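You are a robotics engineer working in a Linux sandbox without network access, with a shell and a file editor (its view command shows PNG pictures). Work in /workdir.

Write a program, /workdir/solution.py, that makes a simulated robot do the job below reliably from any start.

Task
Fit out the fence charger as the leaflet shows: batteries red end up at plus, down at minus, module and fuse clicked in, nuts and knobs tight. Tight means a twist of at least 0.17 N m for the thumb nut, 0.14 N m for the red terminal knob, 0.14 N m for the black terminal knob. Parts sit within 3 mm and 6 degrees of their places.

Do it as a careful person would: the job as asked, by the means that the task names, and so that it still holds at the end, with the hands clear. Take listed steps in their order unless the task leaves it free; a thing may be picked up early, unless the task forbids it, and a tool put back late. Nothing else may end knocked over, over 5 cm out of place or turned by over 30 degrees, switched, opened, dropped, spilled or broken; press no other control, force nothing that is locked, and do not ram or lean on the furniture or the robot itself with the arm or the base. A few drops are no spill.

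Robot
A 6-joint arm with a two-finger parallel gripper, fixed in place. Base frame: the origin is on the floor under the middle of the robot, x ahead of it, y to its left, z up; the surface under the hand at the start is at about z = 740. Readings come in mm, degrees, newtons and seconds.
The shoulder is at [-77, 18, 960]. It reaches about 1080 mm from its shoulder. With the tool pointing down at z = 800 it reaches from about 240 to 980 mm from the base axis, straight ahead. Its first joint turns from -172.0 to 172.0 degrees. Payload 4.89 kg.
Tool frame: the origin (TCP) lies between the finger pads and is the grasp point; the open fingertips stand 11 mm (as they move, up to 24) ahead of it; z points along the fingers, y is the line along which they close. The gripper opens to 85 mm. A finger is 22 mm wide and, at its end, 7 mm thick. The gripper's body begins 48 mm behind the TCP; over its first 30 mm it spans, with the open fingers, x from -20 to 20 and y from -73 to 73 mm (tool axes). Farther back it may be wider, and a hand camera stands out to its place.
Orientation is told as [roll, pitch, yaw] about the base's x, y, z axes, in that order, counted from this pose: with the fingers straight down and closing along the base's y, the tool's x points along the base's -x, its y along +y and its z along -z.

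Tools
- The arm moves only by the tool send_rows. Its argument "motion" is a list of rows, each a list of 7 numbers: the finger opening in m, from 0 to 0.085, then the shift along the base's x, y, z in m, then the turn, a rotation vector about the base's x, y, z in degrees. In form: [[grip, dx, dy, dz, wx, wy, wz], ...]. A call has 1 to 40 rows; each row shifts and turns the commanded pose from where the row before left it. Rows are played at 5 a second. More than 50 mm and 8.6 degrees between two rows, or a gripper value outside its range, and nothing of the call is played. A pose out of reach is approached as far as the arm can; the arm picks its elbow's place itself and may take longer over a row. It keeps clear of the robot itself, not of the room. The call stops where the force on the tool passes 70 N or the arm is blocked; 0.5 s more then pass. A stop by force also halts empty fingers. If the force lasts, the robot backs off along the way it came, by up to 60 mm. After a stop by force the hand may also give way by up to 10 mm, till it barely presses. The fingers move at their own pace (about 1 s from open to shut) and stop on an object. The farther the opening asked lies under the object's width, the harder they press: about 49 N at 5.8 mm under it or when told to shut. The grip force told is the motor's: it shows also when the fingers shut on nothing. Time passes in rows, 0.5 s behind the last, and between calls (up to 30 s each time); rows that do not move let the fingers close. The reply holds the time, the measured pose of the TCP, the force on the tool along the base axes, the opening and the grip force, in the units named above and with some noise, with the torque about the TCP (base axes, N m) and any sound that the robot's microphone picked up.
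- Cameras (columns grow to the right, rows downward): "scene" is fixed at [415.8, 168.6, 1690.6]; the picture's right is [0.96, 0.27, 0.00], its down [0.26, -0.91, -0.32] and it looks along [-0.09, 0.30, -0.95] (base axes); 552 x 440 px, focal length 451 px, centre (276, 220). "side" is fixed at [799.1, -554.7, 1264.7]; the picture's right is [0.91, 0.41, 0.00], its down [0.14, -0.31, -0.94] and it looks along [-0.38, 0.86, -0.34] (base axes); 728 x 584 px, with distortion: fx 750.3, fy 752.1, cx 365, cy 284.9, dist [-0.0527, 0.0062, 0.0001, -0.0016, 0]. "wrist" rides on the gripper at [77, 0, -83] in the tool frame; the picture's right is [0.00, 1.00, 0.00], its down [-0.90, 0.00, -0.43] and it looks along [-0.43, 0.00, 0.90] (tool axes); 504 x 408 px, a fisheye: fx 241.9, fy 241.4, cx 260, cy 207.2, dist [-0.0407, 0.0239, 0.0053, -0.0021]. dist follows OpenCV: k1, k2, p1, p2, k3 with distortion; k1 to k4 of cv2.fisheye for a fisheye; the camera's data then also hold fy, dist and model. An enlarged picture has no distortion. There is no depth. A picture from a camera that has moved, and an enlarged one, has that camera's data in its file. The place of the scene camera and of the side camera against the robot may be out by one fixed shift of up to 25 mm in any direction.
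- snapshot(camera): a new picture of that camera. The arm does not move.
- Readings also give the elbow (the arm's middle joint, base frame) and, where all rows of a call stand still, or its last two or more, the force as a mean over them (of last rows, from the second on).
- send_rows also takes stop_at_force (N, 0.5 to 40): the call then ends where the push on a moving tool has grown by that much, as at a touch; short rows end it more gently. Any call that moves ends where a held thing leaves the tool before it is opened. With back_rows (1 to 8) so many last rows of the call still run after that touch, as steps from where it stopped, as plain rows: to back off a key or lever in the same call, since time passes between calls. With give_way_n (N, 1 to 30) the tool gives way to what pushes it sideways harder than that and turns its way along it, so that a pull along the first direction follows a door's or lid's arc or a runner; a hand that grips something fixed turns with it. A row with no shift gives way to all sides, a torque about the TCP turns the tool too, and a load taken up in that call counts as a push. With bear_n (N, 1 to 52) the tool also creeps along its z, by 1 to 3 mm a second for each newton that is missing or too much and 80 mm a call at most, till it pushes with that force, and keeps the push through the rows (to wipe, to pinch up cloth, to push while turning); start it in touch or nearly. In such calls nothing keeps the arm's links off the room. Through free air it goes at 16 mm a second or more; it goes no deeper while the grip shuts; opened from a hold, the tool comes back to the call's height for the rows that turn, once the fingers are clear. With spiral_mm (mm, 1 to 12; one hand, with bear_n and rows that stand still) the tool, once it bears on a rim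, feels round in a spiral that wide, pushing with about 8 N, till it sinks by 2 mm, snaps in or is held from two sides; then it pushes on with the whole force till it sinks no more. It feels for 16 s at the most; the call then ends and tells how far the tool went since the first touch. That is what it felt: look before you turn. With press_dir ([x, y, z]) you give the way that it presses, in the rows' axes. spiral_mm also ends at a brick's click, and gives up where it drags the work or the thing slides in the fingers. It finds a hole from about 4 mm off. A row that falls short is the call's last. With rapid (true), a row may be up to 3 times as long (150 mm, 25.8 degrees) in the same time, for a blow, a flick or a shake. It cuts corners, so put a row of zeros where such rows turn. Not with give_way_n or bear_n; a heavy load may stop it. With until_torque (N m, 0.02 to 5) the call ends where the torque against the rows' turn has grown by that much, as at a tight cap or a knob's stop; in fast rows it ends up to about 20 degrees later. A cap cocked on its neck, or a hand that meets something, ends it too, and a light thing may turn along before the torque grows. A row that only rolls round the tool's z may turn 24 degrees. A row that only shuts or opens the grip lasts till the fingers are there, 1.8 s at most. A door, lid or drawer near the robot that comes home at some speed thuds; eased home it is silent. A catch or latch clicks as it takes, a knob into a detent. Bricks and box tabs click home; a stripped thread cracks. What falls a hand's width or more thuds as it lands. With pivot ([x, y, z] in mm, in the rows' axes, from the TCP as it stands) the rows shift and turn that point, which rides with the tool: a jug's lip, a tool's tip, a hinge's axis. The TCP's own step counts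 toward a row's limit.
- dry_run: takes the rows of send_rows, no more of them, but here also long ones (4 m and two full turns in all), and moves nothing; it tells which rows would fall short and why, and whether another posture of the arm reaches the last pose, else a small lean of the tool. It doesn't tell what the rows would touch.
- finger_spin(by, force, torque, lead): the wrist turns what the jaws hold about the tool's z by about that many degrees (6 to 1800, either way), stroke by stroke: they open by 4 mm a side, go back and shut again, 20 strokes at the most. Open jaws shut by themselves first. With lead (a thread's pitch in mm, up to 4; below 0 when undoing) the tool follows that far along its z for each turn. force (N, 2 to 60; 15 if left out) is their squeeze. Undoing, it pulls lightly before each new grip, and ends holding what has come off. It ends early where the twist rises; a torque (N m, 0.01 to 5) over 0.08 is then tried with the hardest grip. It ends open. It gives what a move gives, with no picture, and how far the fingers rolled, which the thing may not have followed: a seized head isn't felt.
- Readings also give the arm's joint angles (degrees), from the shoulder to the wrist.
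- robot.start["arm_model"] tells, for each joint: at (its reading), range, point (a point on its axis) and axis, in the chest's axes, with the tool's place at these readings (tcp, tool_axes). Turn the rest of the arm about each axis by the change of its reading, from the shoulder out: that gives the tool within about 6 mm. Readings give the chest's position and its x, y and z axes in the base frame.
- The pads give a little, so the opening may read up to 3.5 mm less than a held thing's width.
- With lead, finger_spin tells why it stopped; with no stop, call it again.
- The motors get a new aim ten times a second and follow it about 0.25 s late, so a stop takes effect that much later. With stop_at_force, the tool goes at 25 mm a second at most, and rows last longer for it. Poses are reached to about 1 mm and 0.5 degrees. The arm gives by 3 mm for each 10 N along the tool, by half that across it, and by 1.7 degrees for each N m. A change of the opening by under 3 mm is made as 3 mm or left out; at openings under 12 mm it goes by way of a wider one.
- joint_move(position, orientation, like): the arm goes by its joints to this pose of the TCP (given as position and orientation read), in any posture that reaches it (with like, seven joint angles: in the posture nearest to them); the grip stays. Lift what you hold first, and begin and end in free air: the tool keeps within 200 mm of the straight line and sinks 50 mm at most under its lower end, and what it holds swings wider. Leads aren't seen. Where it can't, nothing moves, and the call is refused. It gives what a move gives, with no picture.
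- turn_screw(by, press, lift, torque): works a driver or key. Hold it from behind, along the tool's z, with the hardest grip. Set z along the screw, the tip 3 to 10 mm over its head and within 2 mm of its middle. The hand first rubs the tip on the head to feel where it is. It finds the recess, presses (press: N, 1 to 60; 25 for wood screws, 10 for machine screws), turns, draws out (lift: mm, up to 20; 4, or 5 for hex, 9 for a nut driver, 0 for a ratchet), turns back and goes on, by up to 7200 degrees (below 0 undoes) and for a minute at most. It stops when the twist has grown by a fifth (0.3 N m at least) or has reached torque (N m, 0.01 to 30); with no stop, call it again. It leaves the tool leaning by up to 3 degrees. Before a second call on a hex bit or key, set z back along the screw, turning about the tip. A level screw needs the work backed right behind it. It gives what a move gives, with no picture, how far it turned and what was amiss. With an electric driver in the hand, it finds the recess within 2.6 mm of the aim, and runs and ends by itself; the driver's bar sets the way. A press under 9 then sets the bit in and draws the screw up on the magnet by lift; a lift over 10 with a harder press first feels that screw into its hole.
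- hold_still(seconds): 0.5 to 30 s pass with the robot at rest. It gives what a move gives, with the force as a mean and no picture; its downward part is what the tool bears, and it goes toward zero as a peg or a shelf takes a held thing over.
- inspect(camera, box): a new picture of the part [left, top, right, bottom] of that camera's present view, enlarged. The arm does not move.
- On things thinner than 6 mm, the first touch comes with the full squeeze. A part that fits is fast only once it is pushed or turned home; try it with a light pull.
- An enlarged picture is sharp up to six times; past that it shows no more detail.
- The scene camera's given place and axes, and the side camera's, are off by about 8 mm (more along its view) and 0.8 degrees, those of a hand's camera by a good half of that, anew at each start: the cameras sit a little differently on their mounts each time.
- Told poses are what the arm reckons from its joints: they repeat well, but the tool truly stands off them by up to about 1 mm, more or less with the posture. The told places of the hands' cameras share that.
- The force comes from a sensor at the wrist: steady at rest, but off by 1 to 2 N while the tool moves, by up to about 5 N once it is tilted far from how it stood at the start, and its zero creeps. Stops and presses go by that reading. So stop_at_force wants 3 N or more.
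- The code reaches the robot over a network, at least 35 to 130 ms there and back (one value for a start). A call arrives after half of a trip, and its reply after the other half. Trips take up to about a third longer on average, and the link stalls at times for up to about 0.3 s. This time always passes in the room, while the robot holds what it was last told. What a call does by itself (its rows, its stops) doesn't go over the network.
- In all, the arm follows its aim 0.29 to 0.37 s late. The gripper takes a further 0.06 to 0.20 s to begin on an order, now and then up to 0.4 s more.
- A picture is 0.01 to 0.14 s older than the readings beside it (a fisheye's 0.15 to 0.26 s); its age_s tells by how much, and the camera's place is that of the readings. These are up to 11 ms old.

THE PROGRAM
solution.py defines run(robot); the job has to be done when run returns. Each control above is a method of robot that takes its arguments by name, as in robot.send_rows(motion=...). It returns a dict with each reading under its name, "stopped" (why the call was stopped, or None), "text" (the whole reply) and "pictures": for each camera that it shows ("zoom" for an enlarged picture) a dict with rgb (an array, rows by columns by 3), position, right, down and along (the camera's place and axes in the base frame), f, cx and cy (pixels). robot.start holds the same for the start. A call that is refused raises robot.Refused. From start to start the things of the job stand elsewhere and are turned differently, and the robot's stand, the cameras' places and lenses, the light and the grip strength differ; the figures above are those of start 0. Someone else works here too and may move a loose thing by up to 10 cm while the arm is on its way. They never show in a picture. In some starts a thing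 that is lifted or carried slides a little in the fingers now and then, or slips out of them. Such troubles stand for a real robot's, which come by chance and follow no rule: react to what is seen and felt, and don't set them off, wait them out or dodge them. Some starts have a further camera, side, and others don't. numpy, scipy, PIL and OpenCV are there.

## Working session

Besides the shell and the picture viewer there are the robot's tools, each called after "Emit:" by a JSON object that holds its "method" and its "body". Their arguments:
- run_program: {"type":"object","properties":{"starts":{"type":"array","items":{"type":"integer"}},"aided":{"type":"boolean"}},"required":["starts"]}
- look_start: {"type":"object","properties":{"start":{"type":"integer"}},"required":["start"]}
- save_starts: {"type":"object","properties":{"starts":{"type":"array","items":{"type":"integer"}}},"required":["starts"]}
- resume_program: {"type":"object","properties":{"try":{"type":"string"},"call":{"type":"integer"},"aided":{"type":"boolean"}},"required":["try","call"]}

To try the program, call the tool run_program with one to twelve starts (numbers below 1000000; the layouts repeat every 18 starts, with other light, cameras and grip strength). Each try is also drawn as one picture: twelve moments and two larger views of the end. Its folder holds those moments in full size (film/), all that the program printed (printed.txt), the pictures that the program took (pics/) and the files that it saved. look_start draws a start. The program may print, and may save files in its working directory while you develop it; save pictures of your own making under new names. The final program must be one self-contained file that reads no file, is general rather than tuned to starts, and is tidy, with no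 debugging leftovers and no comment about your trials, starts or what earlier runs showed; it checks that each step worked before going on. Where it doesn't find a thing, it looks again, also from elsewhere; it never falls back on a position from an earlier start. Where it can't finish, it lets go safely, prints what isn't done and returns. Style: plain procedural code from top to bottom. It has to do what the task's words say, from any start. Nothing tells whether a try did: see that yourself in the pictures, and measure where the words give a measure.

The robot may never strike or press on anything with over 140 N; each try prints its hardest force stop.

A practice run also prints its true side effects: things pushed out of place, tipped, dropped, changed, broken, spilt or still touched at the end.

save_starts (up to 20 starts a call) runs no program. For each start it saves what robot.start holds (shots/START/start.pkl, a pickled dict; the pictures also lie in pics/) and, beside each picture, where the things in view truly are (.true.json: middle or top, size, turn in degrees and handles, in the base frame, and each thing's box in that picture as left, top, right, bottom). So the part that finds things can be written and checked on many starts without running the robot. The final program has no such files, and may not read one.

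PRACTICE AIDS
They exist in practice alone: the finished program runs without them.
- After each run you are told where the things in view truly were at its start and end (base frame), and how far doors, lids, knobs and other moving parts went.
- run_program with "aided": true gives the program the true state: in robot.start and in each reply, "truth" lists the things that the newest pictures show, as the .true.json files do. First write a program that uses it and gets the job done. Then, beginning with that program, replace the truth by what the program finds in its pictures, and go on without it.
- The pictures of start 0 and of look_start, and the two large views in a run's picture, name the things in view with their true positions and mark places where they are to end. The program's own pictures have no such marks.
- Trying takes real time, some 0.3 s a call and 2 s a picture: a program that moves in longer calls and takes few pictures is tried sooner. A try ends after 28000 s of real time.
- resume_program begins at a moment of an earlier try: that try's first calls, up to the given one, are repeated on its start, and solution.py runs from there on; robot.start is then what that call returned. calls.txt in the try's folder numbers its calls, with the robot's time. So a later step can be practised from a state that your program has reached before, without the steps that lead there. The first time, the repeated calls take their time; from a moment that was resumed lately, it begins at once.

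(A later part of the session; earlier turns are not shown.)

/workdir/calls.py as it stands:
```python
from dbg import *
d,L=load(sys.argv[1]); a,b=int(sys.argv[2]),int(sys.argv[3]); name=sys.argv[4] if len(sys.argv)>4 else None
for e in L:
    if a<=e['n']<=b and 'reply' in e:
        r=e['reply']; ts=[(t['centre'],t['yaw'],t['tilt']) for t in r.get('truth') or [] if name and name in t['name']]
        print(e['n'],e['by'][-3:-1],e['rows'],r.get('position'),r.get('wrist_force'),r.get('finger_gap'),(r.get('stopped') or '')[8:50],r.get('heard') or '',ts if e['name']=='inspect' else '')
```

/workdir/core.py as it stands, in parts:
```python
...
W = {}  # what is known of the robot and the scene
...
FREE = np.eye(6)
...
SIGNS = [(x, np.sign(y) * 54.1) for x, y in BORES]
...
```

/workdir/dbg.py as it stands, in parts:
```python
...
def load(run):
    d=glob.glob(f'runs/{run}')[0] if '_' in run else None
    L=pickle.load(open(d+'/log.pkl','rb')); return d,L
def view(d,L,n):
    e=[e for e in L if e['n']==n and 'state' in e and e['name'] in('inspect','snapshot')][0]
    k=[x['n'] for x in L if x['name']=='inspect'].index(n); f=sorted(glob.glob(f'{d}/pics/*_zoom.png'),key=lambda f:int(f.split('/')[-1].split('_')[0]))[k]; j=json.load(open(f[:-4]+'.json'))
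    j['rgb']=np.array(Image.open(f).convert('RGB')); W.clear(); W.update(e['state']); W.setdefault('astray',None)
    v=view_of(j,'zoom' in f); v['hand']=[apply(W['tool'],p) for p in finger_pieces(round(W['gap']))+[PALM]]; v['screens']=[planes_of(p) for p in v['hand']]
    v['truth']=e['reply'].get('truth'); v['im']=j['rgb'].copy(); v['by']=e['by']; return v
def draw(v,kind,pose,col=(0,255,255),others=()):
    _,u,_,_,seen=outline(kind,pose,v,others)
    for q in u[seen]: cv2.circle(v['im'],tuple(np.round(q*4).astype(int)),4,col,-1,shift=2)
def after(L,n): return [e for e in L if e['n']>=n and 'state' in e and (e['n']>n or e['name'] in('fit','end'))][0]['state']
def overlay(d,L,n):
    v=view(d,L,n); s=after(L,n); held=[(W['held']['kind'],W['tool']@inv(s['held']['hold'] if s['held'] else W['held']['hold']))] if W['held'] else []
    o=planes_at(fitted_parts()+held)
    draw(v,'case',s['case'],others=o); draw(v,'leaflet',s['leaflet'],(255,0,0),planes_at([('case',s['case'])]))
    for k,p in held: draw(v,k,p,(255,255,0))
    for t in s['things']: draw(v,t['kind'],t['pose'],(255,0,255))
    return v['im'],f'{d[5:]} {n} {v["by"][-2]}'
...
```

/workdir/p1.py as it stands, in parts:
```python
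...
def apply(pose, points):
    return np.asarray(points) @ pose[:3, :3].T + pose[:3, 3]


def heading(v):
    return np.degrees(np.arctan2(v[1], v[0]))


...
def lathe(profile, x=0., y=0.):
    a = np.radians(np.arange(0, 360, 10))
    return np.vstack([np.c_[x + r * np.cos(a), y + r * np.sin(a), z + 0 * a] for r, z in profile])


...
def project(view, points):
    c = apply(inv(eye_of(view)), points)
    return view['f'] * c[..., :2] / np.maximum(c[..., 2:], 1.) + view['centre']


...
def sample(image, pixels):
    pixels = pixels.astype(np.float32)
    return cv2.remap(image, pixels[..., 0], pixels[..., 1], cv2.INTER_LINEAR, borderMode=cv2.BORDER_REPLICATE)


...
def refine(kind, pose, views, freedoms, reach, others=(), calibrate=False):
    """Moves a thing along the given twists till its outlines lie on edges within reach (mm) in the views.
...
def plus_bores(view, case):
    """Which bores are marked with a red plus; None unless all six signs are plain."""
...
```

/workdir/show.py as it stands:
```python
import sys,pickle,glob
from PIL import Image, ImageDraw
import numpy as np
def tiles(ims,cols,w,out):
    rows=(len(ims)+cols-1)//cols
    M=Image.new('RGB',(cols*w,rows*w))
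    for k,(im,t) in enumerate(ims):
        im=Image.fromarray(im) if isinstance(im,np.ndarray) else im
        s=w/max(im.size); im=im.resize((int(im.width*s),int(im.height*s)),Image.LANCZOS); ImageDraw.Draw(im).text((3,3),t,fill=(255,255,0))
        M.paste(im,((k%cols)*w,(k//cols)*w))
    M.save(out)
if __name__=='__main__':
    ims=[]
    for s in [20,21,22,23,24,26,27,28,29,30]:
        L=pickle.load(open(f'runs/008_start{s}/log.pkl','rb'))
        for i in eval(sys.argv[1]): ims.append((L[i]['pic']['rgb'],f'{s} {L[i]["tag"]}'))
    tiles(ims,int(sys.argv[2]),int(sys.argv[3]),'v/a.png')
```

Emit:
{"method": "run_program", "body": {"starts": [200,201,202,203,204,205], "aided": true}}

```text
start 200: the program ran to its end; ended at 1134 s after 507 calls; force stops 0; side effects: none; picture: runs/017_start200/film.png
truly, at the start (base frame, mm): fence charger case middle [325.0, 657.0, 785.0], turned -49.0 degrees; battery middle [79.0, 890.0, 762.0], turned -45.0 degrees; battery middle [117.0, 849.0, 762.0], turned -45.0 degrees; battery middle [157.0, 809.0, 762.0], turned -45.0 degrees; battery middle [144.0, 955.0, 762.0], turned -45.0 degrees; battery middle [184.0, 915.0, 762.0], turned -45.0 degrees; battery middle [222.0, 874.0, 762.0], turned -45.0 degrees; battery cover middle [570.0, 415.0, 761.0], turned -120.0 degrees; thumb nut middle [127.0, 691.0, 747.0], turned -65.0 degrees; thumb nut middle [215.0, 484.0, 747.0], turned -95.0 degrees; red terminal knob middle [214.0, 567.0, 751.0], turned 139.0 degrees; black terminal knob middle [304.0, 492.0, 751.0], turned -48.0 degrees; pulse module middle [530.0, 566.0, 770.0], turned -45.0 degrees; blade fuse middle [431.0, 482.0, 744.0], turned -123.0 degrees
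truly, at the end (base frame, mm): fence charger case middle [325.0, 657.0, 785.0], turned -49.0 degrees; battery middle [70.0, 881.0, 762.0], turned -45.0 degrees; battery middle [238.0, 723.0, 779.0], turned -158.0 degrees; battery middle [127.0, 732.0, 757.0], turned -43.0 degrees; battery middle [144.0, 955.0, 762.0], turned -45.0 degrees; battery middle [273.0, 754.0, 779.0], turned 179.0 degrees; battery middle [304.0, 718.0, 779.0], turned 174.0 degrees; battery cover middle [570.0, 415.0, 761.0], turned -120.0 degrees; thumb nut middle [127.0, 691.0, 747.0], turned -65.0 degrees; thumb nut middle [215.0, 484.0, 747.0], turned -95.0 degrees; red terminal knob middle [214.0, 567.0, 751.0], turned 139.0 degrees; black terminal knob middle [304.0, 492.0, 751.0], turned -48.0 degrees; pulse module middle [425.0, 590.0, 802.0], turned -50.0 degrees; blade fuse middle [268.0, 688.0, 763.0], turned -46.0 degrees; leaflet middle [610.0, 768.0, 873.0], turned -45.0 degrees
40 76s Trying again: the battery slipped out of the fingers.
66 136s Trying again: the battery slipped out of the fingers.
86 184s Trying again: the battery slipped out of the fingers.
207 433s Trying again: the module slipped out of the fingers.
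505 1130s Stopped: no loose fuse is to be seen.
507 1134s Not done: fuse, red knob, black knob
calls 507 clock 1134.1 real 984 cpu 292

start 201: the program ran to its end; ended at 1266 s after 602 calls; force stops 0; side effects: none; picture: runs/017_start201/film.png
truly, at the start (base frame, mm): fence charger case middle [397.0, 645.0, 785.0], turned -39.0 degrees; battery middle [79.0, 819.0, 762.0], turned -45.0 degrees; battery middle [117.0, 778.0, 762.0], turned -45.0 degrees; battery middle [157.0, 739.0, 762.0], turned -45.0 degrees; battery middle [144.0, 884.0, 762.0], turned -45.0 degrees; battery middle [183.0, 844.0, 762.0], turned -45.0 degrees; battery middle [222.0, 804.0, 762.0], turned -45.0 degrees; battery cover middle [632.0, 340.0, 761.0], turned -14.0 degrees; thumb nut middle [217.0, 653.0, 747.0], turned 94.0 degrees; thumb nut middle [256.0, 609.0, 747.0], turned -117.0 degrees; red terminal knob middle [261.0, 537.0, 751.0], turned -159.0 degrees; black terminal knob middle [393.0, 471.0, 751.0], turned 37.0 degrees; pulse module middle [530.0, 495.0, 770.0], turned -45.0 degrees; blade fuse middle [395.0, 386.0, 744.0], turned -169.0 degrees
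truly, at the end (base frame, mm): fence charger case middle [397.0, 644.0, 785.0], turned -39.0 degrees; battery middle [365.0, 701.0, 779.0], turned -27.0 degrees; battery middle [300.0, 693.0, 779.0], turned 142.0 degrees; battery middle [373.0, 635.0, 779.0], turned 145.0 degrees; battery middle [144.0, 884.0, 762.0], turned -45.0 degrees; battery middle [183.0, 844.0, 762.0], turned -45.0 degrees; battery middle [222.0, 804.0, 762.0], turned -45.0 degrees; battery cover middle [632.0, 340.0, 761.0], turned -14.0 degrees; thumb nut middle [217.0, 653.0, 747.0], turned 94.0 degrees; thumb nut middle [256.0, 609.0, 747.0], turned -117.0 degrees; red terminal knob middle [425.0, 574.0, 799.0], turned -144.0 degrees; black terminal knob middle [469.0, 539.0, 799.0], turned -58.0 degrees; pulse module middle [508.0, 596.0, 802.0], turned 142.0 degrees; blade fuse middle [466.0, 631.0, 794.0], turned -38.0 degrees; leaflet middle [539.0, 792.0, 873.0], turned -44.0 degrees
35 70s Trying again: the battery slipped out of the fingers.
59 126s Trying again: the battery slipped out of the fingers.
85 186s Trying again: the battery slipped out of the fingers.
189 413s Trying again: the module slipped out of the fingers.
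602 1266s Done: the fence charger is fitted out.
calls 602 clock 1265.5 real 1066 cpu 220

start 202: the program ran to its end; ended at 1009 s after 401 calls; force stops 0; side effects: none; picture: runs/017_start202/film.png
truly, at the start (base frame, mm): fence charger case middle [326.0, 634.0, 785.0], turned -41.0 degrees; battery middle [44.0, 784.0, 762.0], turned -45.0 degrees; battery middle [82.0, 743.0, 762.0], turned -45.0 degrees; battery middle [122.0, 703.0, 762.0], turned -45.0 degrees; battery middle [109.0, 849.0, 762.0], turned -45.0 degrees; battery middle [148.0, 809.0, 762.0], turned -45.0 degrees; battery middle [187.0, 768.0, 762.0], turned -45.0 degrees; battery cover middle [470.0, 230.0, 761.0], turned 46.0 degrees; thumb nut middle [148.0, 617.0, 747.0], turned 18.0 degrees; thumb nut middle [235.0, 539.0, 747.0], turned -70.0 degrees; red terminal knob middle [279.0, 457.0, 751.0], turned -74.0 degrees; black terminal knob middle [241.0, 405.0, 751.0], turned -32.0 degrees; pulse module middle [560.0, 500.0, 755.0], turned 38.0 degrees; blade fuse middle [453.0, 417.0, 762.0], turned -45.0 degrees; tree spindle middle [704.0, 138.0, 854.0], turned -45.0 degrees; pillar middle [781.0, 265.0, 834.0], turned -45.0 degrees
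truly, at the end (base frame, mm): fence charger case middle [326.0, 634.0, 785.0], turned -41.0 degrees; battery middle [330.0, 660.0, 779.0], turned -161.0 degrees; battery middle [78.0, 740.0, 762.0], turned -45.0 degrees; battery middle [142.0, 595.0, 757.0], turned 162.0 degrees; battery middle [109.0, 849.0, 762.0], turned -45.0 degrees; battery middle [260.0, 722.0, 779.0], turned -146.0 degrees; battery middle [296.0, 691.0, 779.0], turned 130.0 degrees; battery cover middle [470.0, 230.0, 761.0], turned 46.0 degrees; thumb nut middle [182.0, 582.0, 747.0], turned -2.0 degrees; thumb nut middle [235.0, 539.0, 747.0], turned -70.0 degrees; red terminal knob middle [279.0, 457.0, 751.0], turned -74.0 degrees; black terminal knob middle [241.0, 405.0, 751.0], turned -32.0 degrees; pulse module middle [435.0, 582.0, 802.0], turned -41.0 degrees; blade fuse middle [453.0, 417.0, 762.0], turned -45.0 degrees; leaflet middle [529.0, 796.0, 873.0], turned -40.0 degrees
35 76s Trying again: the battery slipped out of the fingers.
55 129s Trying again: the battery slipped out of the fingers.
76 179s Trying again: the battery slipped out of the fingers.
177 400s Trying again: the module slipped out of the fingers.
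399 1006s Stopped: no loose fuse is to be seen.
401 1009s Not done: fuse, red knob, black knob
calls 401 clock 1009.0 real 951 cpu 328

start 203: the program ran to its end; ended at 1374 s after 627 calls; force stops 14, the hardest at 106 N; side effects: none; picture: runs/017_start203/film.png
truly, at the start (base frame, mm): fence charger case middle [588.0, 258.0, 785.0], turned 108.0 degrees; battery middle [535.0, 573.0, 762.0], turned -90.0 degrees; battery middle [533.0, 517.0, 762.0], turned -90.0 degrees; battery middle [533.0, 461.0, 762.0], turned -90.0 degrees; battery middle [627.0, 573.0, 762.0], turned -90.0 degrees; battery middle [627.0, 517.0, 762.0], turned -90.0 degrees; battery middle [625.0, 461.0, 762.0], turned -90.0 degrees; battery cover middle [455.0, -177.0, 761.0], turned -46.0 degrees; thumb nut middle [449.0, 327.0, 747.0], turned -140.0 degrees; thumb nut middle [398.0, 304.0, 747.0], turned 91.0 degrees; red terminal knob middle [392.0, 212.0, 751.0], turned 24.0 degrees; black terminal knob middle [453.0, 23.0, 751.0], turned 129.0 degrees; pulse module middle [671.0, -57.0, 755.0], turned 180.0 degrees; blade fuse middle [556.0, -42.0, 744.0], turned -66.0 degrees
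truly, at the end (base frame, mm): fence charger case middle [588.0, 258.0, 785.0], turned 108.0 degrees; battery middle [272.0, 566.0, 757.0], turned 4.0 degrees; battery middle [644.0, 163.0, 779.0], turned 157.0 degrees; battery middle [584.0, 194.0, 779.0], turned 94.0 degrees; battery middle [627.0, 573.0, 762.0], turned -90.0 degrees; battery middle [627.0, 517.0, 762.0], turned -90.0 degrees; battery middle [614.0, 253.0, 779.0], turned 165.0 degrees; battery cover middle [455.0, -177.0, 761.0], turned -46.0 degrees; thumb nut middle [449.0, 327.0, 747.0], turned -140.0 degrees; thumb nut middle [398.0, 304.0, 747.0], turned 91.0 degrees; red terminal knob middle [407.0, 219.0, 751.0], turned 30.0 degrees; black terminal knob middle [453.0, 23.0, 751.0], turned 129.0 degrees; pulse module middle [521.0, 358.0, 803.0], turned -72.0 degrees; blade fuse middle [538.0, 306.0, 794.0], turned 109.0 degrees; leaflet middle [869.0, 146.0, 873.0], turned -87.0 degrees
41 74s Trying again: the battery slipped out of the fingers.
64 126s Trying again: the battery slipped out of the fingers.
89 184s Trying again: the battery slipped out of the fingers.
195 410s Trying again: the module slipped out of the fingers.
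625 1369s Stopped: the red knob could not be fitted.
627 1374s Not done: red knob, black knob
calls 627 clock 1373.7 real 1164 cpu 332

start 204: the program ran to its end; ended at 67 s after 38 calls; force stops 0; side effects: none; picture: runs/017_start204/film.png
truly, at the start (base frame, mm): fence charger case middle [613.0, 201.0, 785.0], turned -82.0 degrees; battery middle [535.0, 523.0, 762.0], turned -90.0 degrees; battery middle [533.0, 467.0, 762.0], turned -90.0 degrees; battery middle [533.0, 411.0, 762.0], turned -90.0 degrees; battery middle [627.0, 523.0, 762.0], turned -90.0 degrees; battery middle [627.0, 467.0, 762.0], turned -90.0 degrees; battery middle [625.0, 411.0, 762.0], turned -90.0 degrees; battery cover middle [549.0, -232.0, 761.0], turned -160.0 degrees; thumb nut middle [320.0, 186.0, 747.0], turned -55.0 degrees; thumb nut middle [439.0, 256.0, 747.0], turned 129.0 degrees; red terminal knob middle [471.0, 53.0, 751.0], turned 94.0 degrees; black terminal knob middle [446.0, 134.0, 751.0], turned -72.0 degrees; pulse module middle [696.0, 8.0, 755.0], turned -69.0 degrees; blade fuse middle [491.0, -5.0, 744.0], turned -50.0 degrees
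truly, at the end (base frame, mm): fence charger case middle [613.0, 201.0, 785.0], turned -82.0 degrees; battery middle [535.0, 523.0, 762.0], turned -90.0 degrees; battery middle [533.0, 467.0, 762.0], turned -90.0 degrees; battery middle [533.0, 411.0, 762.0], turned -90.0 degrees; battery middle [627.0, 523.0, 762.0], turned -90.0 degrees; battery middle [627.0, 467.0, 762.0], turned -90.0 degrees; battery middle [625.0, 411.0, 762.0], turned -90.0 degrees; battery cover middle [549.0, -232.0, 761.0], turned -160.0 degrees; thumb nut middle [320.0, 186.0, 747.0], turned -55.0 degrees; thumb nut middle [439.0, 256.0, 747.0], turned 129.0 degrees; red terminal knob middle [471.0, 53.0, 751.0], turned 94.0 degrees; black terminal knob middle [446.0, 134.0, 751.0], turned -72.0 degrees; pulse module middle [696.0, 8.0, 755.0], turned -69.0 degrees; blade fuse middle [491.0, -5.0, 744.0], turned -50.0 degrees; leaflet middle [843.0, 117.0, 873.0], turned -95.0 degrees
36 65s Stopped: the case could not be measured.
38 67s Not done: battery, battery, battery, module, fuse, red knob, black knob
calls 38 clock 67.2 real 55 cpu 10

start 205: the program ran to its end; ended at 1324 s after 637 calls; force stops 0; side effects: none; picture: runs/017_start205/film.png
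truly, at the start (base frame, mm): fence charger case middle [394.0, 712.0, 785.0], turned -46.0 degrees; battery middle [114.0, 854.0, 762.0], turned -45.0 degrees; battery middle [153.0, 814.0, 762.0], turned -45.0 degrees; battery middle [192.0, 774.0, 762.0], turned -45.0 degrees; battery middle [179.0, 919.0, 762.0], turned -45.0 degrees; battery middle [219.0, 880.0, 762.0], turned -45.0 degrees; battery middle [257.0, 839.0, 762.0], turned -45.0 degrees; battery cover middle [583.0, 291.0, 761.0], turned 127.0 degrees; thumb nut middle [279.0, 614.0, 747.0], turned 122.0 degrees; thumb nut middle [223.0, 659.0, 747.0], turned 115.0 degrees; red terminal knob middle [349.0, 527.0, 751.0], turned 179.0 degrees; black terminal knob middle [400.0, 431.0, 751.0], turned -96.0 degrees; pulse module middle [663.0, 624.0, 755.0], turned 21.0 degrees; blade fuse middle [577.0, 445.0, 744.0], turned 139.0 degrees
truly, at the end (base frame, mm): fence charger case middle [393.0, 711.0, 785.0], turned -46.0 degrees; battery middle [400.0, 736.0, 779.0], turned 168.0 degrees; battery middle [-157.0, 846.0, 757.0], turned -12.0 degrees; battery middle [203.0, 818.0, 765.0], turned 6.0 degrees; battery middle [335.0, 739.0, 779.0], turned 146.0 degrees; battery middle [336.0, 804.0, 779.0], turned 169.0 degrees; battery middle [257.0, 839.0, 762.0], turned -45.0 degrees; battery cover middle [583.0, 291.0, 761.0], turned 127.0 degrees; thumb nut middle [279.0, 614.0, 747.0], turned 122.0 degrees; thumb nut middle [223.0, 659.0, 747.0], turned 115.0 degrees; red terminal knob middle [412.0, 637.0, 799.0], turned 158.0 degrees; black terminal knob middle [451.0, 597.0, 799.0], turned 77.0 degrees; pulse module middle [498.0, 649.0, 802.0], turned -46.0 degrees; blade fuse middle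 [460.0, 689.0, 794.0], turned -46.0 degrees; leaflet middle [513.0, 929.0, 873.0], turned -35.0 degrees
41 75s Trying again: the battery slipped out of the fingers.
67 134s Trying again: the battery slipped out of the fingers.
93 188s Trying again: the battery slipped out of the fingers.
216 464s Trying again: the module slipped out of the fingers.
637 1324s Done: the fence charger is fitted out.
calls 637 clock 1323.7 real 1141 cpu 234
```

```bash
cd /workdir; cat runs/017_start204/log.txt; echo; grep -v "push\|stroke\|tighten \|  case\|  hold" runs/017_start202/log.txt | cut -c1-190 | sed -n '/fit (.module/,$p' | head -50; echo;  grep -v "push\|stroke\|tighten \|  case\|  hold" runs/017_start203/log.txt | cut -c1-190 | sed -n '/fit (.red/,$p' | head -40
```

```text
36 65s Stopped: the case could not be measured.
38 67s Not done: battery, battery, battery, module, fuse, red knob, black knob

164 374s == fit ('module',)
166 379s module at [563. 498. 755.] 0.64 grip 44 60 0.5 lean 0 rest True
168 384s   close look [-0.3 -0.7  0.   0.  -0.  -0.2] 0.64
173 394s   gripped module gap 44.1 force [ 0.5 -0.2  0. ] touched False
176 396s CHAOS drop module 0 4
177 400s Trying again: the module slipped out of the fingers.
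192 434s   examined module [435.7 305.2 766. ] [ 0.04 -0.01 -1.  ] 0.16 was [416.3 334.3 755.2] [0. 1. 0.] 0.34
210 495s   examined module [588.6 469.2 759. ] [-0.    0.01 -1.  ] 0.62 was [588.5 469.1 759.2] [ 0.  0. -1.] 0.64
210 495s module at [589. 469. 759.] 0.62 grip 30 46 0.1 lean 45 rest True
212 516s   close look [14.5  6.6  0.  -0.   0.  -1. ] 0.1
212 516s Trying again: the module is no longer where it was.
223 538s   examined module [550.4 439.1 743.9] [-0.73 -0.68  0.07] 0.12 was [588.6 469.2 759. ] [-0.    0.01 -1.  ] 0.62
231 572s   examined module [526.8 406.2 758.7] [ 0.  0. -1.] 0.62 was [526.9 405.9 759.2] [ 0.  0. -1.] 0.67
231 572s module at [527. 406. 759.] 0.62 grip 30 46 2.1 lean 45 rest True
233 596s   close look [-0.4  0.3  0.   0.  -0.   0.1] 0.49
242 610s   gripped module gap 30.0 force [0.8 1.3 0.4] touched False
245 612s CHAOS drop module 0 4
246 616s Trying again: the module slipped out of the fingers.
259 639s   examined module [597.8 351.9 755.2] [0.01 1.   0.02] 0.61 was [597.5 352.  755.2] [0. 1. 0.] 0.73
259 639s module at [598. 352. 755.] 0.61 grip 44 60 0.7 lean 1 rest True
261 664s   close look [ 0.6 -0.4  0.   0.  -0.  -0.1] 0.5
270 678s   gripped module gap 44.1 force [ 0.3 -0.3  0.2] touched False
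287 713s   examined module [ -8.2 556.4 754.9] [-0.01  1.   -0.  ] 0.69 was [ -8.1 556.3 755.2] [0. 1. 0.] 0.79
287 713s module at [ -8. 556. 755.] 0.69 grip 44 60 0.9 lean 35 rest False
289 736s   close look [ 0.6 -0.3  0.  -0.   0.   0.3] 0.97
296 747s   gripped module gap 44.1 force [0.2 0.4 0.2] touched False
313 774s   try 0 in by 5.4 True force [1.  0.6 4.3] off [0.3 1. ] 
327 795s fitted module
327 795s == fit ('fuse',)
335 813s   examined fuse [452.9 417.9 767. ] [-0.04  0.02  1.  ] 0.48 was [452.9 418.  767.2] [0. 0. 1.] 0.63
357 879s   examined fuse [452.8 417.9 767.2] [ 0.01 -0.02  1.  ] 0.48 was [452.8 418.1 767.2] [0. 0. 1.] 0.7
377 940s   examined fuse [452.9 417.8 767.6] [-0.03  0.01  1.  ] 0.55 was [452.7 417.9 767.2] [0. 0. 1.] 0.75
399 1006s Stopped: no loose fuse is to be seen.
401 1009s Not done: fuse, red knob, black knob

531 1153s == fit ('red knob',)
533 1155s red knob at [393. 212. 754.] 0.97 grip 25 41 0.0 lean 0 rest False
535 1158s   close look [0.1 0.3 0.  0.  0.  0.2] 0.98
544 1172s   gripped red knob gap 25.1 force [-0.7 -0.5  0.8] touched False
547 1175s CHAOS drop red knob 2 6
548 1178s Trying again: the red knob slipped out of the fingers.
556 1197s Trying again: the hand met something on its way.
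557 1198s Trying again: the hand met something on its way.
558 1199s Trying again: the hand met something on its way.
559 1200s Trying again: the hand met something on its way.
560 1201s Trying again: the hand met something on its way.
561 1202s Trying again: the hand met something on its way.
571 1222s   examined red knob [606.8 334.5 787.1] [-0.41 -0.36  0.84] 0.42 was [597.2 331.4 801.4] [0. 0. 1.] 0.56
574 1238s Trying again: the hand met something on its way.
584 1258s   examined red knob [600.6 333.8 792.9] [ 0.73 -0.23  0.65] 0.44 was [597.5 331.6 801.6] [0. 0. 1.] 0.56
587 1274s Trying again: the hand met something on its way.
588 1276s Trying again: the hand met something on its way.
598 1296s   examined red knob [600.2 334.1 794.3] [ 0.76 -0.3   0.57] 0.46 was [597.5 331.6 801.6] [0. 0. 1.] 0.57
601 1312s Trying again: the hand met something on its way.
611 1332s   examined red knob [606.  334.2 787.5] [-0.26 -0.34  0.9 ] 0.6 was [597.1 331.1 801.4] [0. 0. 1.] 0.6
611 1332s Trying again: there is no room to grip the red knob.
618 1353s Trying again: the hand met something on its way.
625 1369s Trying again: the hand met something on its way.
625 1369s Stopped: the red knob could not be fitted.
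627 1374s Not done: red knob, black knob
```

```bash
cd /workdir; python - <<'EOF'
from dbg import *
d,L=load('017_start204'); print([(e['n'],e['by'][-3]) for e in L if e['name']=='inspect'])
EOF
python dbg.py 420 017_start204:3,5,7,9,11,13,15,17
```

```text
[(3, 'find_case'), (5, 'calibrate'), (7, 'calibrate'), (9, 'calibrate'), (11, 'calibrate'), (14, 'find_case'), (16, 'calibrate'), (18, 'calibrate'), (20, 'calibrate'), (22, 'calibrate'), (25, 'find_case'), (27, 'calibrate'), (29, 'calibrate'), (31, 'calibrate'), (33, 'calibrate'), (36, 'find_case'), (38, 'run')]Traceback (most recent call last):
  File "/workdir/dbg.py", line 31, in <module>
    ims+=[overlay(d,L,int(n)) for n in ns.split(',')]
          ~~~~~~~^^^^^^^^^^^^
  File "/workdir/dbg.py", line 21, in overlay
    v=view(d,L,n); s=after(L,n); held=[(W['held']['kind'],W['tool']@inv(s['held']['hold'] if s['held'] else W['held']['hold']))] if W['held'] else []
  File "/workdir/dbg.py", line 11, in view
    e=[e for e in L if e['n']==n and 'state' in e and e['name'] in('inspect','snapshot')][0]
      ~~~~~~~~~~~~~~~~~~~~~~~~~~~~~~~~~~~~~~~~~~~~~~~~~~~~~~~~~~~~~~~~~~~~~~~~~~~~~~~~~~~^^^
IndexError: list index out of range
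```

```bash
cd /workdir; cat > t65.py <<'EOF'
from dbg import *
d,L=load('017_start204')
views=[view(d,L,n) for n in (5,7,9,11)]; W['mount']=np.eye(4); pose=W['case']; print(pose[:3,3],heading(pose[:3,0]))
for reach in (9.,5.,3.): pose,sup=refine('case',pose,views,FREE[[0,1,2,5]],reach,calibrate=True)
print(pose[:3,3],heading(pose[:3,0]),sup,[plus_bores(v,pose) for v in views])
rings = np.array([lathe([(5.2, 0)], *xy) for xy in SIGNS])
for v in views:
    r,g,b=sample(v['rgb'],project(v,apply(pose,rings))).mean(1).T+6; print(np.log(r/g)); draw(v,'case',pose)
ims=[(v['im'],'cal') for v in views]
d,L=load('017_start202')
for n in (331,333,335,329):
    v=view(d,L,n); s=after(L,328); t=[t for t in W['things'] if t['kind']=='fuse']
    if t: draw(v,'fuse',t[0]['pose'])
    ims.append((v['im'],f'202 {n}'))
d,L=load('017_start203'); print([(e['n'],e['by'][-3]) for e in L if e['name']=='inspect' and 548<e['n']<612])
for n in (551,567,569,571): ims.append(overlay(d,L,n))
tiles(ims,4,420,'v/a.png')
EOF
python t65.py; python calls.py 017_start203 548 575; python calls.py 017_start202 206 214 module | cut -c1-200
```

```text
[617.24 185.06 785.59] -81.68867337099647
[615.1  188.12 787.98] -81.98429754647371 0.5008488964346349 [[np.True_, np.False_, np.True_, np.False_, np.True_, np.False_], None, None, [np.True_, np.False_, np.True_, np.False_, np.True_, np.False_]]
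[ 0.71 -0.03  0.69 -0.04  0.68 -0.03]
[ 0.26  0.27  0.28 -0.29 -0.27 -0.27]
[-0.27 -0.26 -0.25  0.32  0.31  0.3 ]
[ 0.81 -0.    0.81 -0.04  0.6  -0.03]
[(551, 'refind_case'), (553, 'confirmed'), (555, 'examine'), (563, 'refind_case'), (565, 'confirmed'), (567, 'examine'), (569, 'examine'), (571, 'examine'), (573, 'confirmed'), (576, 'refind_case'), (578, 'confirmed'), (580, 'examine'), (582, 'examine'), (584, 'examine'), (586, 'confirmed'), (590, 'refind_case'), (592, 'confirmed'), (594, 'examine'), (596, 'examine'), (598, 'examine'), (600, 'confirmed'), (603, 'refind_case'), (605, 'confirmed'), (607, 'examine'), (609, 'examine'), (611, 'examine')]
548 ['line_up', 'travel'] 3 [469.4, 256.0, 874.0] [-0.9, -1.1, 0.6] 16.0   
549 ['withdraw', 'move'] 5 [469.6, 255.9, 929.5] [-0.6, -0.5, 0.3] 16.0   
550 ['look_at', 'travel'] 7 [579.8, 255.9, 1075.6] [-1.0, -0.3, 0.4] 85.1   
551 ['refind_case', 'look_at'] 0 None None None   []
552 ['look_at', 'travel'] 18 [549.0, -378.0, 954.2] [-0.4, -0.9, 0.9] 85.1   
553 ['confirmed', 'look_at'] 0 None None None   []
554 ['look_at', 'travel'] 17 [545.6, -371.5, 910.5] [-22.8, -22.5, 34.5] 85.1   
555 ['examine', 'look_at'] 0 None None None   []
556 ['look_at', 'travel'] 22 [551.6, -371.9, 902.1] [7.8, 2.9, 4.3] 85.1 in row 17: the force on the tool passed it  
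557 ['look_at', 'travel'] 18 [556.2, -323.3, 920.1] [-2.7, 4.8, 2.3] 85.1 in row 3: the force on the tool passed its  
558 ['look_at', 'travel'] 17 [554.8, -293.3, 931.0] [-3.6, -19.5, 1.2] 85.5 in row 4: the force on the tool passed its  
559 ['look_at', 'travel'] 16 [551.9, -290.5, 938.2] [-3.6, -20.2, 2.8] 85.5 in row 3: the force on the tool passed its  
560 ['look_at', 'travel'] 16 [548.0, -287.2, 946.6] [-4.4, -22.0, 8.3] 85.5 in row 3: the force on the tool passed its  
561 ['look_at', 'travel'] 16 [546.3, -271.3, 953.8] [-0.7, 1.9, 2.8] 85.1 in row 3: the force on the tool passed its  
562 ['look_at', 'travel'] 15 [579.4, 252.2, 1074.3] [-0.4, -0.7, 0.6] 85.1   
563 ['refind_case', 'look_at'] 0 None None None   []
564 ['look_at', 'travel'] 8 [602.5, 341.4, 1000.7] [-0.2, -1.0, 1.0] 85.1   
565 ['confirmed', 'look_at'] 0 None None None   []
566 ['look_at', 'travel'] 17 [589.9, 347.1, 944.1] [-0.1, -0.1, 0.3] 85.1   
567 ['examine', 'look_at'] 0 None None None   []
568 ['look_at', 'travel'] 22 [599.5, 312.9, 943.8] [-1.3, -1.1, 1.0] 85.1   
569 ['examine', 'look_at'] 0 None None None   []
570 ['look_at', 'travel'] 12 [608.4, 335.6, 943.7] [-0.4, -0.8, 0.4] 85.1   
571 ['examine', 'look_at'] 0 None None None   []
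572 ['look_at', 'travel'] 19 [606.2, -337.4, 954.1] [-0.2, -0.4, 0.8] 85.1   
573 ['confirmed', 'look_at'] 0 None None None   []
574 ['look_at', 'travel'] 18 [578.5, -358.5, 926.3] [-0.5, -0.5, 0.0] 85.1 in row 14: the force on the tool passed it  
575 ['look_at', 'travel'] 18 [580.2, 254.7, 1076.4] [-0.5, -0.9, 0.7] 85.1   
206 ['examine', 'look_at'] 0 None None None   []
207 ['look_at', 'travel'] 22 [594.5, 453.5, 901.4] [0.3, 0.1, -0.1] 85.0   
208 ['examine', 'look_at'] 0 None None None   []
209 ['look_at', 'travel'] 12 [599.6, 475.2, 902.1] [1.0, -0.5, -0.1] 85.0   
210 ['examine', 'look_at'] 0 None None None   []
211 ['pick_up', 'travel'] 8 [577.6, 461.2, 832.4] [1.4, 0.9, 0.5] 46.4   
212 ['fetch', 'pick_up'] 0 None None None   [([526.0, 405.0, 764.0], 39.0, 180)]
213 ['withdraw', 'move'] 5 [577.8, 461.1, 887.3] [1.2, 0.9, -0.4] 46.4   
214 ['look_at', 'travel'] 11 [321.5, 626.7, 1075.7] [1.1, -0.4, -0.7] 85.0   
```

View /workdir/v/a.png

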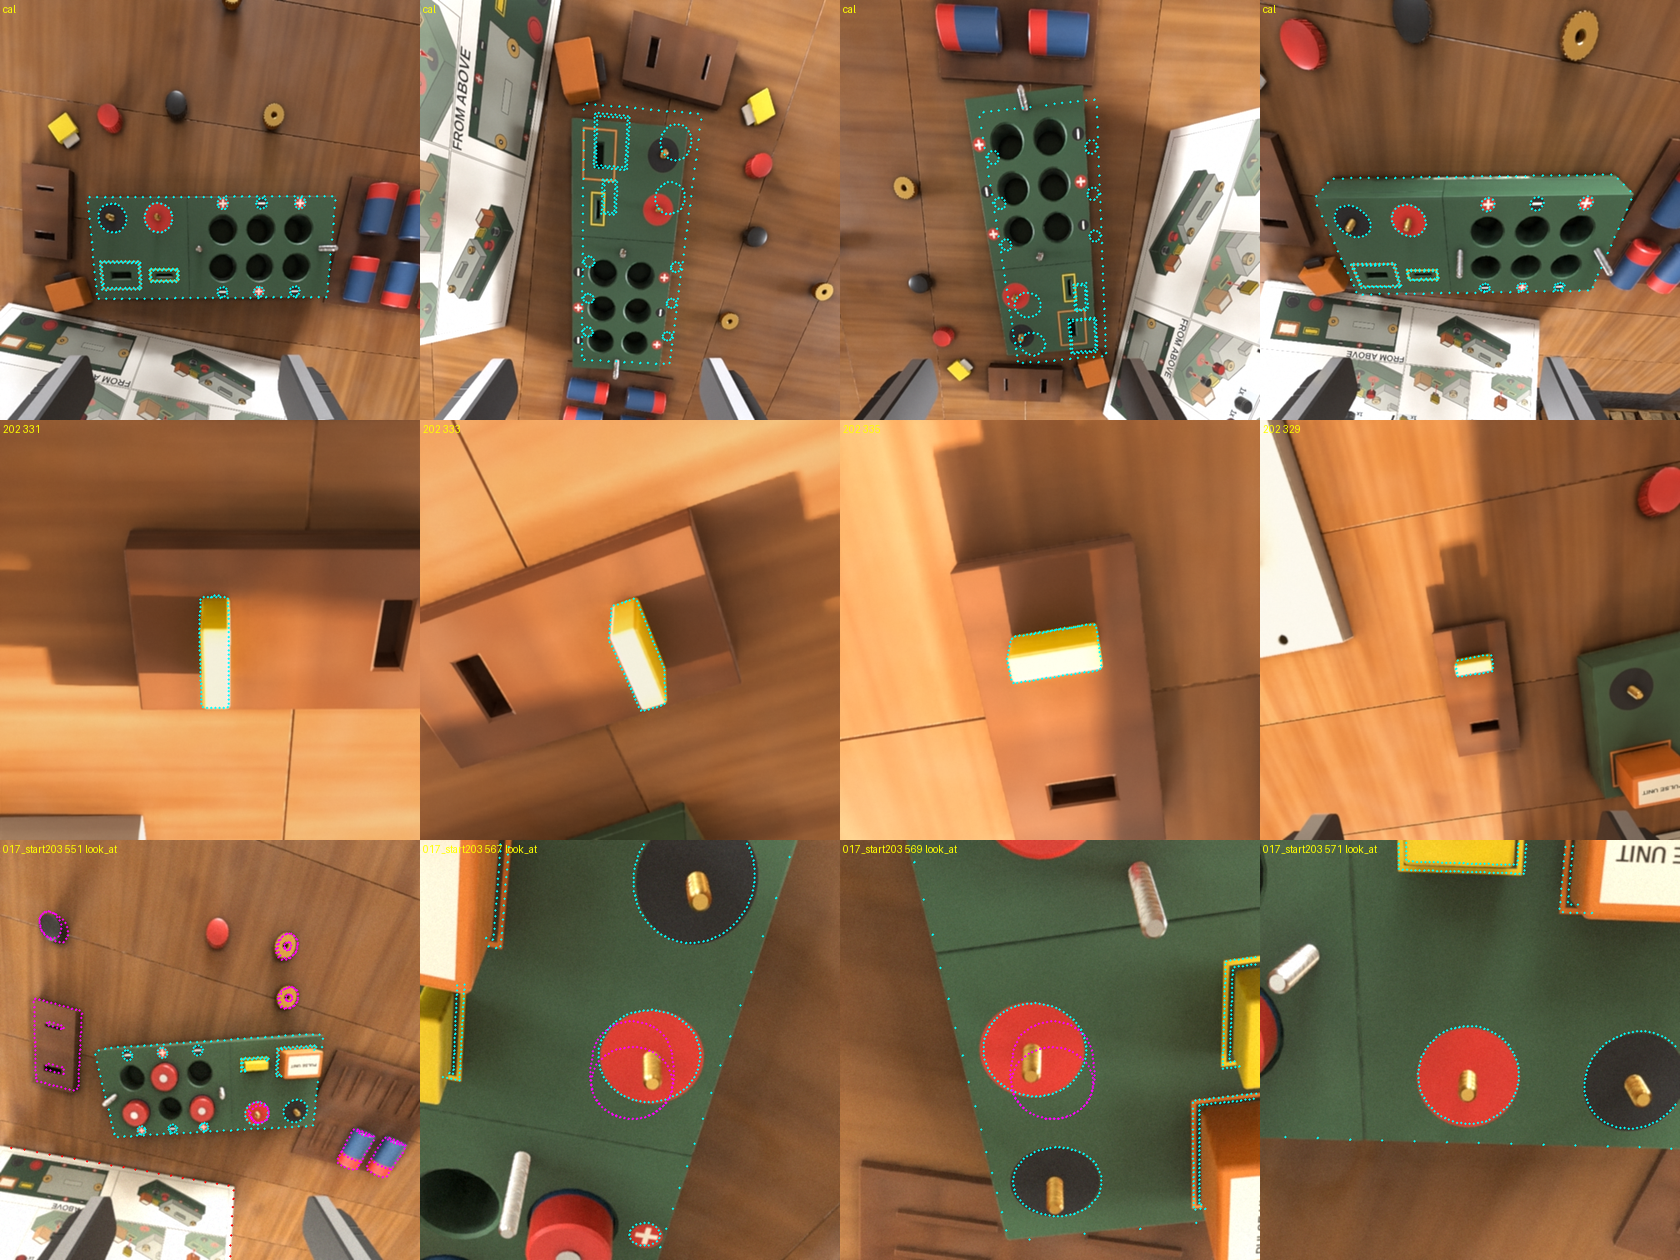

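```bash
cd /workdir; cp v/a.png v/b.png; python dbg.py 560 017_start203:553,555,573
```

```text
(no output)
```

View /workdir/v/a.png

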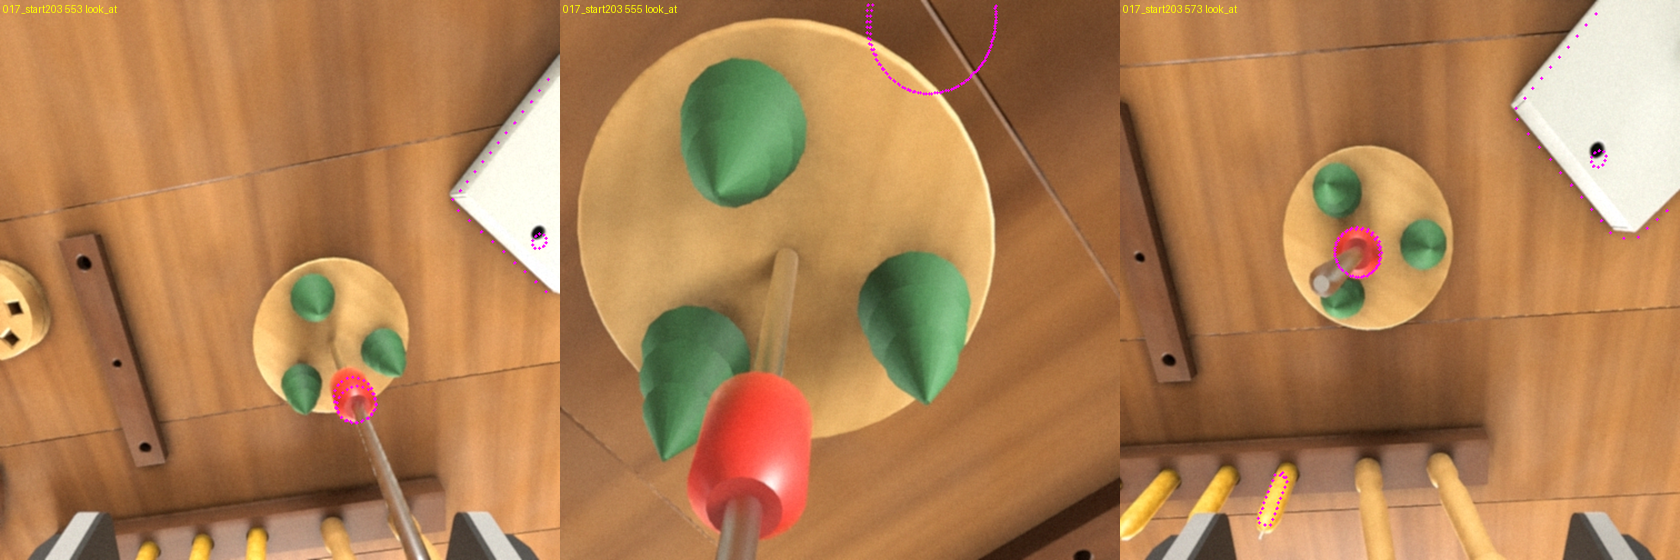

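```bash
cd /workdir; python - <<'EOF'
from dbg import *
d,L=load('017_start203'); last=None
for e in L:
    if 'state' in e and e['state']['ends']!=last: last=e['state']['ends']; print(e['n'],np.round(last))
EOF
grep -v "push\|stroke\|tighten \|  case\|  hold" runs/017_start203/log.txt | cut -c1-170 | sed -n '1,/fit (.red/p' | grep -v "gripped\|try \|seen"
```

```text
1 [-300.  300.]
25 [-321.  370.]
206 [-321.  620.]
13 22s leaflet 0.7575739919737499
19 33s calibrated 0.8680672268907563 touch error -0.3101539650231757
25 47s == fit ('battery',)
27 51s battery at [543. 462. 762.] 0.92 grip 33 41 2.0 lean 45 rest False
29 56s   close look [ 0.5 -0.   0.   0.  -0.  -0.2] 0.82
40 71s CHAOS drop battery 0 4
41 74s Trying again: the battery slipped out of the fingers.
52 94s   examined battery [525.4 573.4 762.9] [ 0.63  0.78 -0.02] 0.86 was [525.5 574.1 762.4] [0. 1. 0.] 0.98
52 94s battery at [525. 573. 763.] 0.86 grip 33 41 3.1 lean 35 rest False
54 110s   close look [-0.2 -0.   0.   0.   0.  -0.4] 0.87
63 123s CHAOS drop battery 1 5
64 126s Trying again: the battery slipped out of the fingers.
75 149s   examined battery [541.4 462.2 762.5] [ 0.81 -0.59  0.  ] 0.89 was [541.7 462.8 762.4] [0. 1. 0.] 0.95
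75 149s battery at [541. 462. 762.] 0.89 grip 33 41 2.5 lean 55 rest False
77 165s   close look [-0.4 -0.5  0.   0.   0.  -0.3] 0.89
88 180s CHAOS drop battery 0 4
89 184s Trying again: the battery slipped out of the fingers.
100 207s   examined battery [543.2 518.7 762.8] [0.23 0.97 0.  ] 0.88 was [543.4 518.8 762.4] [0. 1. 0.] 0.93
100 207s battery at [543. 519. 763.] 0.88 grip 33 41 2.3 lean 45 rest False
102 220s   close look [ 0.   0.3  0.  -0.  -0.  -0.1] 0.77
121 253s fitted battery
121 253s == fit ('battery',)
129 272s   examined battery [539.3 462.7 762.8] [-0.03  1.    0.  ] 0.89 was [539.4 462.9 762.4] [0. 1. 0.] 0.92
129 272s battery at [539. 463. 763.] 0.89 grip 33 49 1.2 lean 35 rest False
131 287s   close look [-0.2 -0.4  0.  -0.   0.  -0. ] 0.85
147 318s   again -0.4 [-0.4  0.5  1.4]
150 321s fitted battery
150 321s == fit ('battery',)
158 337s   examined battery [635.5 461.7 762.3] [-0.48  0.88 -0.  ] 0.87 was [634.9 461.6 762.4] [0. 1. 0.] 0.87
158 337s battery at [636. 462. 762.] 0.87 grip 33 41 3.7 lean 35 rest False
160 350s   close look [ 0.5 -0.   0.  -0.  -0.  -0.1] 0.82
179 382s fitted battery
179 382s == fit ('module',)
181 386s module at [672. -62. 755.] 0.85 grip 44 60 0.5 lean 0 rest True
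183 392s   close look [-0.2 -0.7  0.   0.  -0.  -0.1] 0.83
194 407s CHAOS drop module 1 4
195 410s Trying again: the module slipped out of the fingers.
202 426s module at [ 721. -352.  762.] 0.33 grip 48.0 64.0 5.2 lean 30 rest True
203 428s Trying again: the hand met something on its way.
214 452s   examined module [ 556.8 -373.9  761.1] [-0.99 -0.16  0.  ] 0.2 was [ 556.2 -374.7  762.4] [-1.  0.  0.] 0.37
215 471s Trying again: the hand met something on its way.
225 491s   examined module [ 701.2 -371.   790. ] [-0.13  0.08 -0.99] 0.16 was [ 720.6 -352.   762.4] [-1.  0.  0.] 0.33
235 526s   examined module [669.3 -72.3 755.1] [ 0.01 -1.   -0.  ] 0.79 was [669.2 -72.  755.4] [0. 1. 0.] 0.83
235 526s module at [669. -72. 755.] 0.79 grip 44 60 1.4 lean 35 rest False
237 549s   close look [ 6.9 -6.9  0.   0.   0.  -0. ] 0.0
237 549s Trying again: the module is no longer where it was.
248 571s   examined module [ 631.4 -107.1  733.5] [0.68 0.16 0.72] 0.11 was [669.3 -72.3 755.1] [ 0.01 -1.   -0.  ] 0.79
256 604s   examined module [607.  -98.6 755.3] [-0.  1. -0.] 0.77 was [606.9 -98.4 755.4] [0. 1. 0.] 0.89
256 604s module at [607. -99. 755.] 0.77 grip 44 60 1.4 lean 35 rest False
258 627s   close look [ 0.3 -0.5  0.   0.  -0.  -0.1] 0.96
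265 637s CHAOS drop module 4 8
266 641s Trying again: the module slipped out of the fingers.
279 667s   examined module [550.3 -91.6 762.1] [ 1. -0.  0.] 0.77 was [550.1 -91.7 762.4] [-1.  0.  0.] 0.81
279 667s module at [550. -92. 762.] 0.77 grip 30 46 0.1 lean 45 rest False
281 687s   close look [-0.2  0.1  0.  -0.  -0.  -0.1] 0.8
378 820s fitted module
378 820s == fit ('fuse',)
380 824s fuse at [552. -44. 745.] 0.96 grip 29 45 0.8 lean 35 rest False
382 830s   close look [-0.4 -0.9  0.  -0.   0.   0.5] 0.92
389 841s CHAOS drop fuse 4 8
390 845s Trying again: the fuse slipped out of the fingers.
403 868s   examined fuse [483.3   4.6 744.1] [-0.01 -1.    0.  ] 0.85 was [483.5   4.7 744.9] [0. 1. 0.] 0.91
403 868s Trying again: there is no room to grip the fuse.
414 899s   examined fuse [483.3   4.6 744.8] [ 0.01 -1.   -0.01] 0.86 was [483.8   4.7 744.9] [0. 1. 0.] 0.87
414 899s fuse at [483.   5. 745.] 0.86 grip 29 45 0.2 lean 0 rest True
416 912s   close look [ 0.5  0.2  0.   0.  -0.  -0.2] 0.96
427 927s CHAOS drop fuse 0 4
428 930s Trying again: the fuse slipped out of the fingers.
441 954s   examined fuse [484.7   6.5 744.1] [ 0.   -1.   -0.01] 0.86 was [484.8   6.4 744.9] [0. 1. 0.] 0.85
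441 954s Trying again: there is no room to grip the fuse.
452 984s   examined fuse [484.6   6.3 744.3] [-0.01 -1.   -0.02] 0.86 was [485.1   6.2 744.9] [0. 1. 0.] 0.86
452 984s Trying again: there is no room to grip the fuse.
463 1017s   examined fuse [484.6   6.4 744.6] [ 0.01 -1.   -0.01] 0.85 was [485.1   6.2 744.9] [0. 1. 0.] 0.87
463 1017s fuse at [485.   6. 745.] 0.85 grip 29 45 0.9 lean 1 rest True
465 1034s   close look [-0.6  0.1  0.  -0.   0.   0.2] 0.95
492 1080s   examined fuse [397.7 444.8 744.7] [ 0.    1.   -0.02] 0.93 was [397.7 444.9 744.9] [0. 1. 0.] 0.99
492 1080s fuse at [398. 445. 745.] 0.93 grip 29 45 1.0 lean 55 rest False
494 1097s   close look [ 0.9 -0.5  0.   0.   0.  -0.1] 0.99
531 1153s fitted fuse
531 1153s == fit ('red knob',)
```

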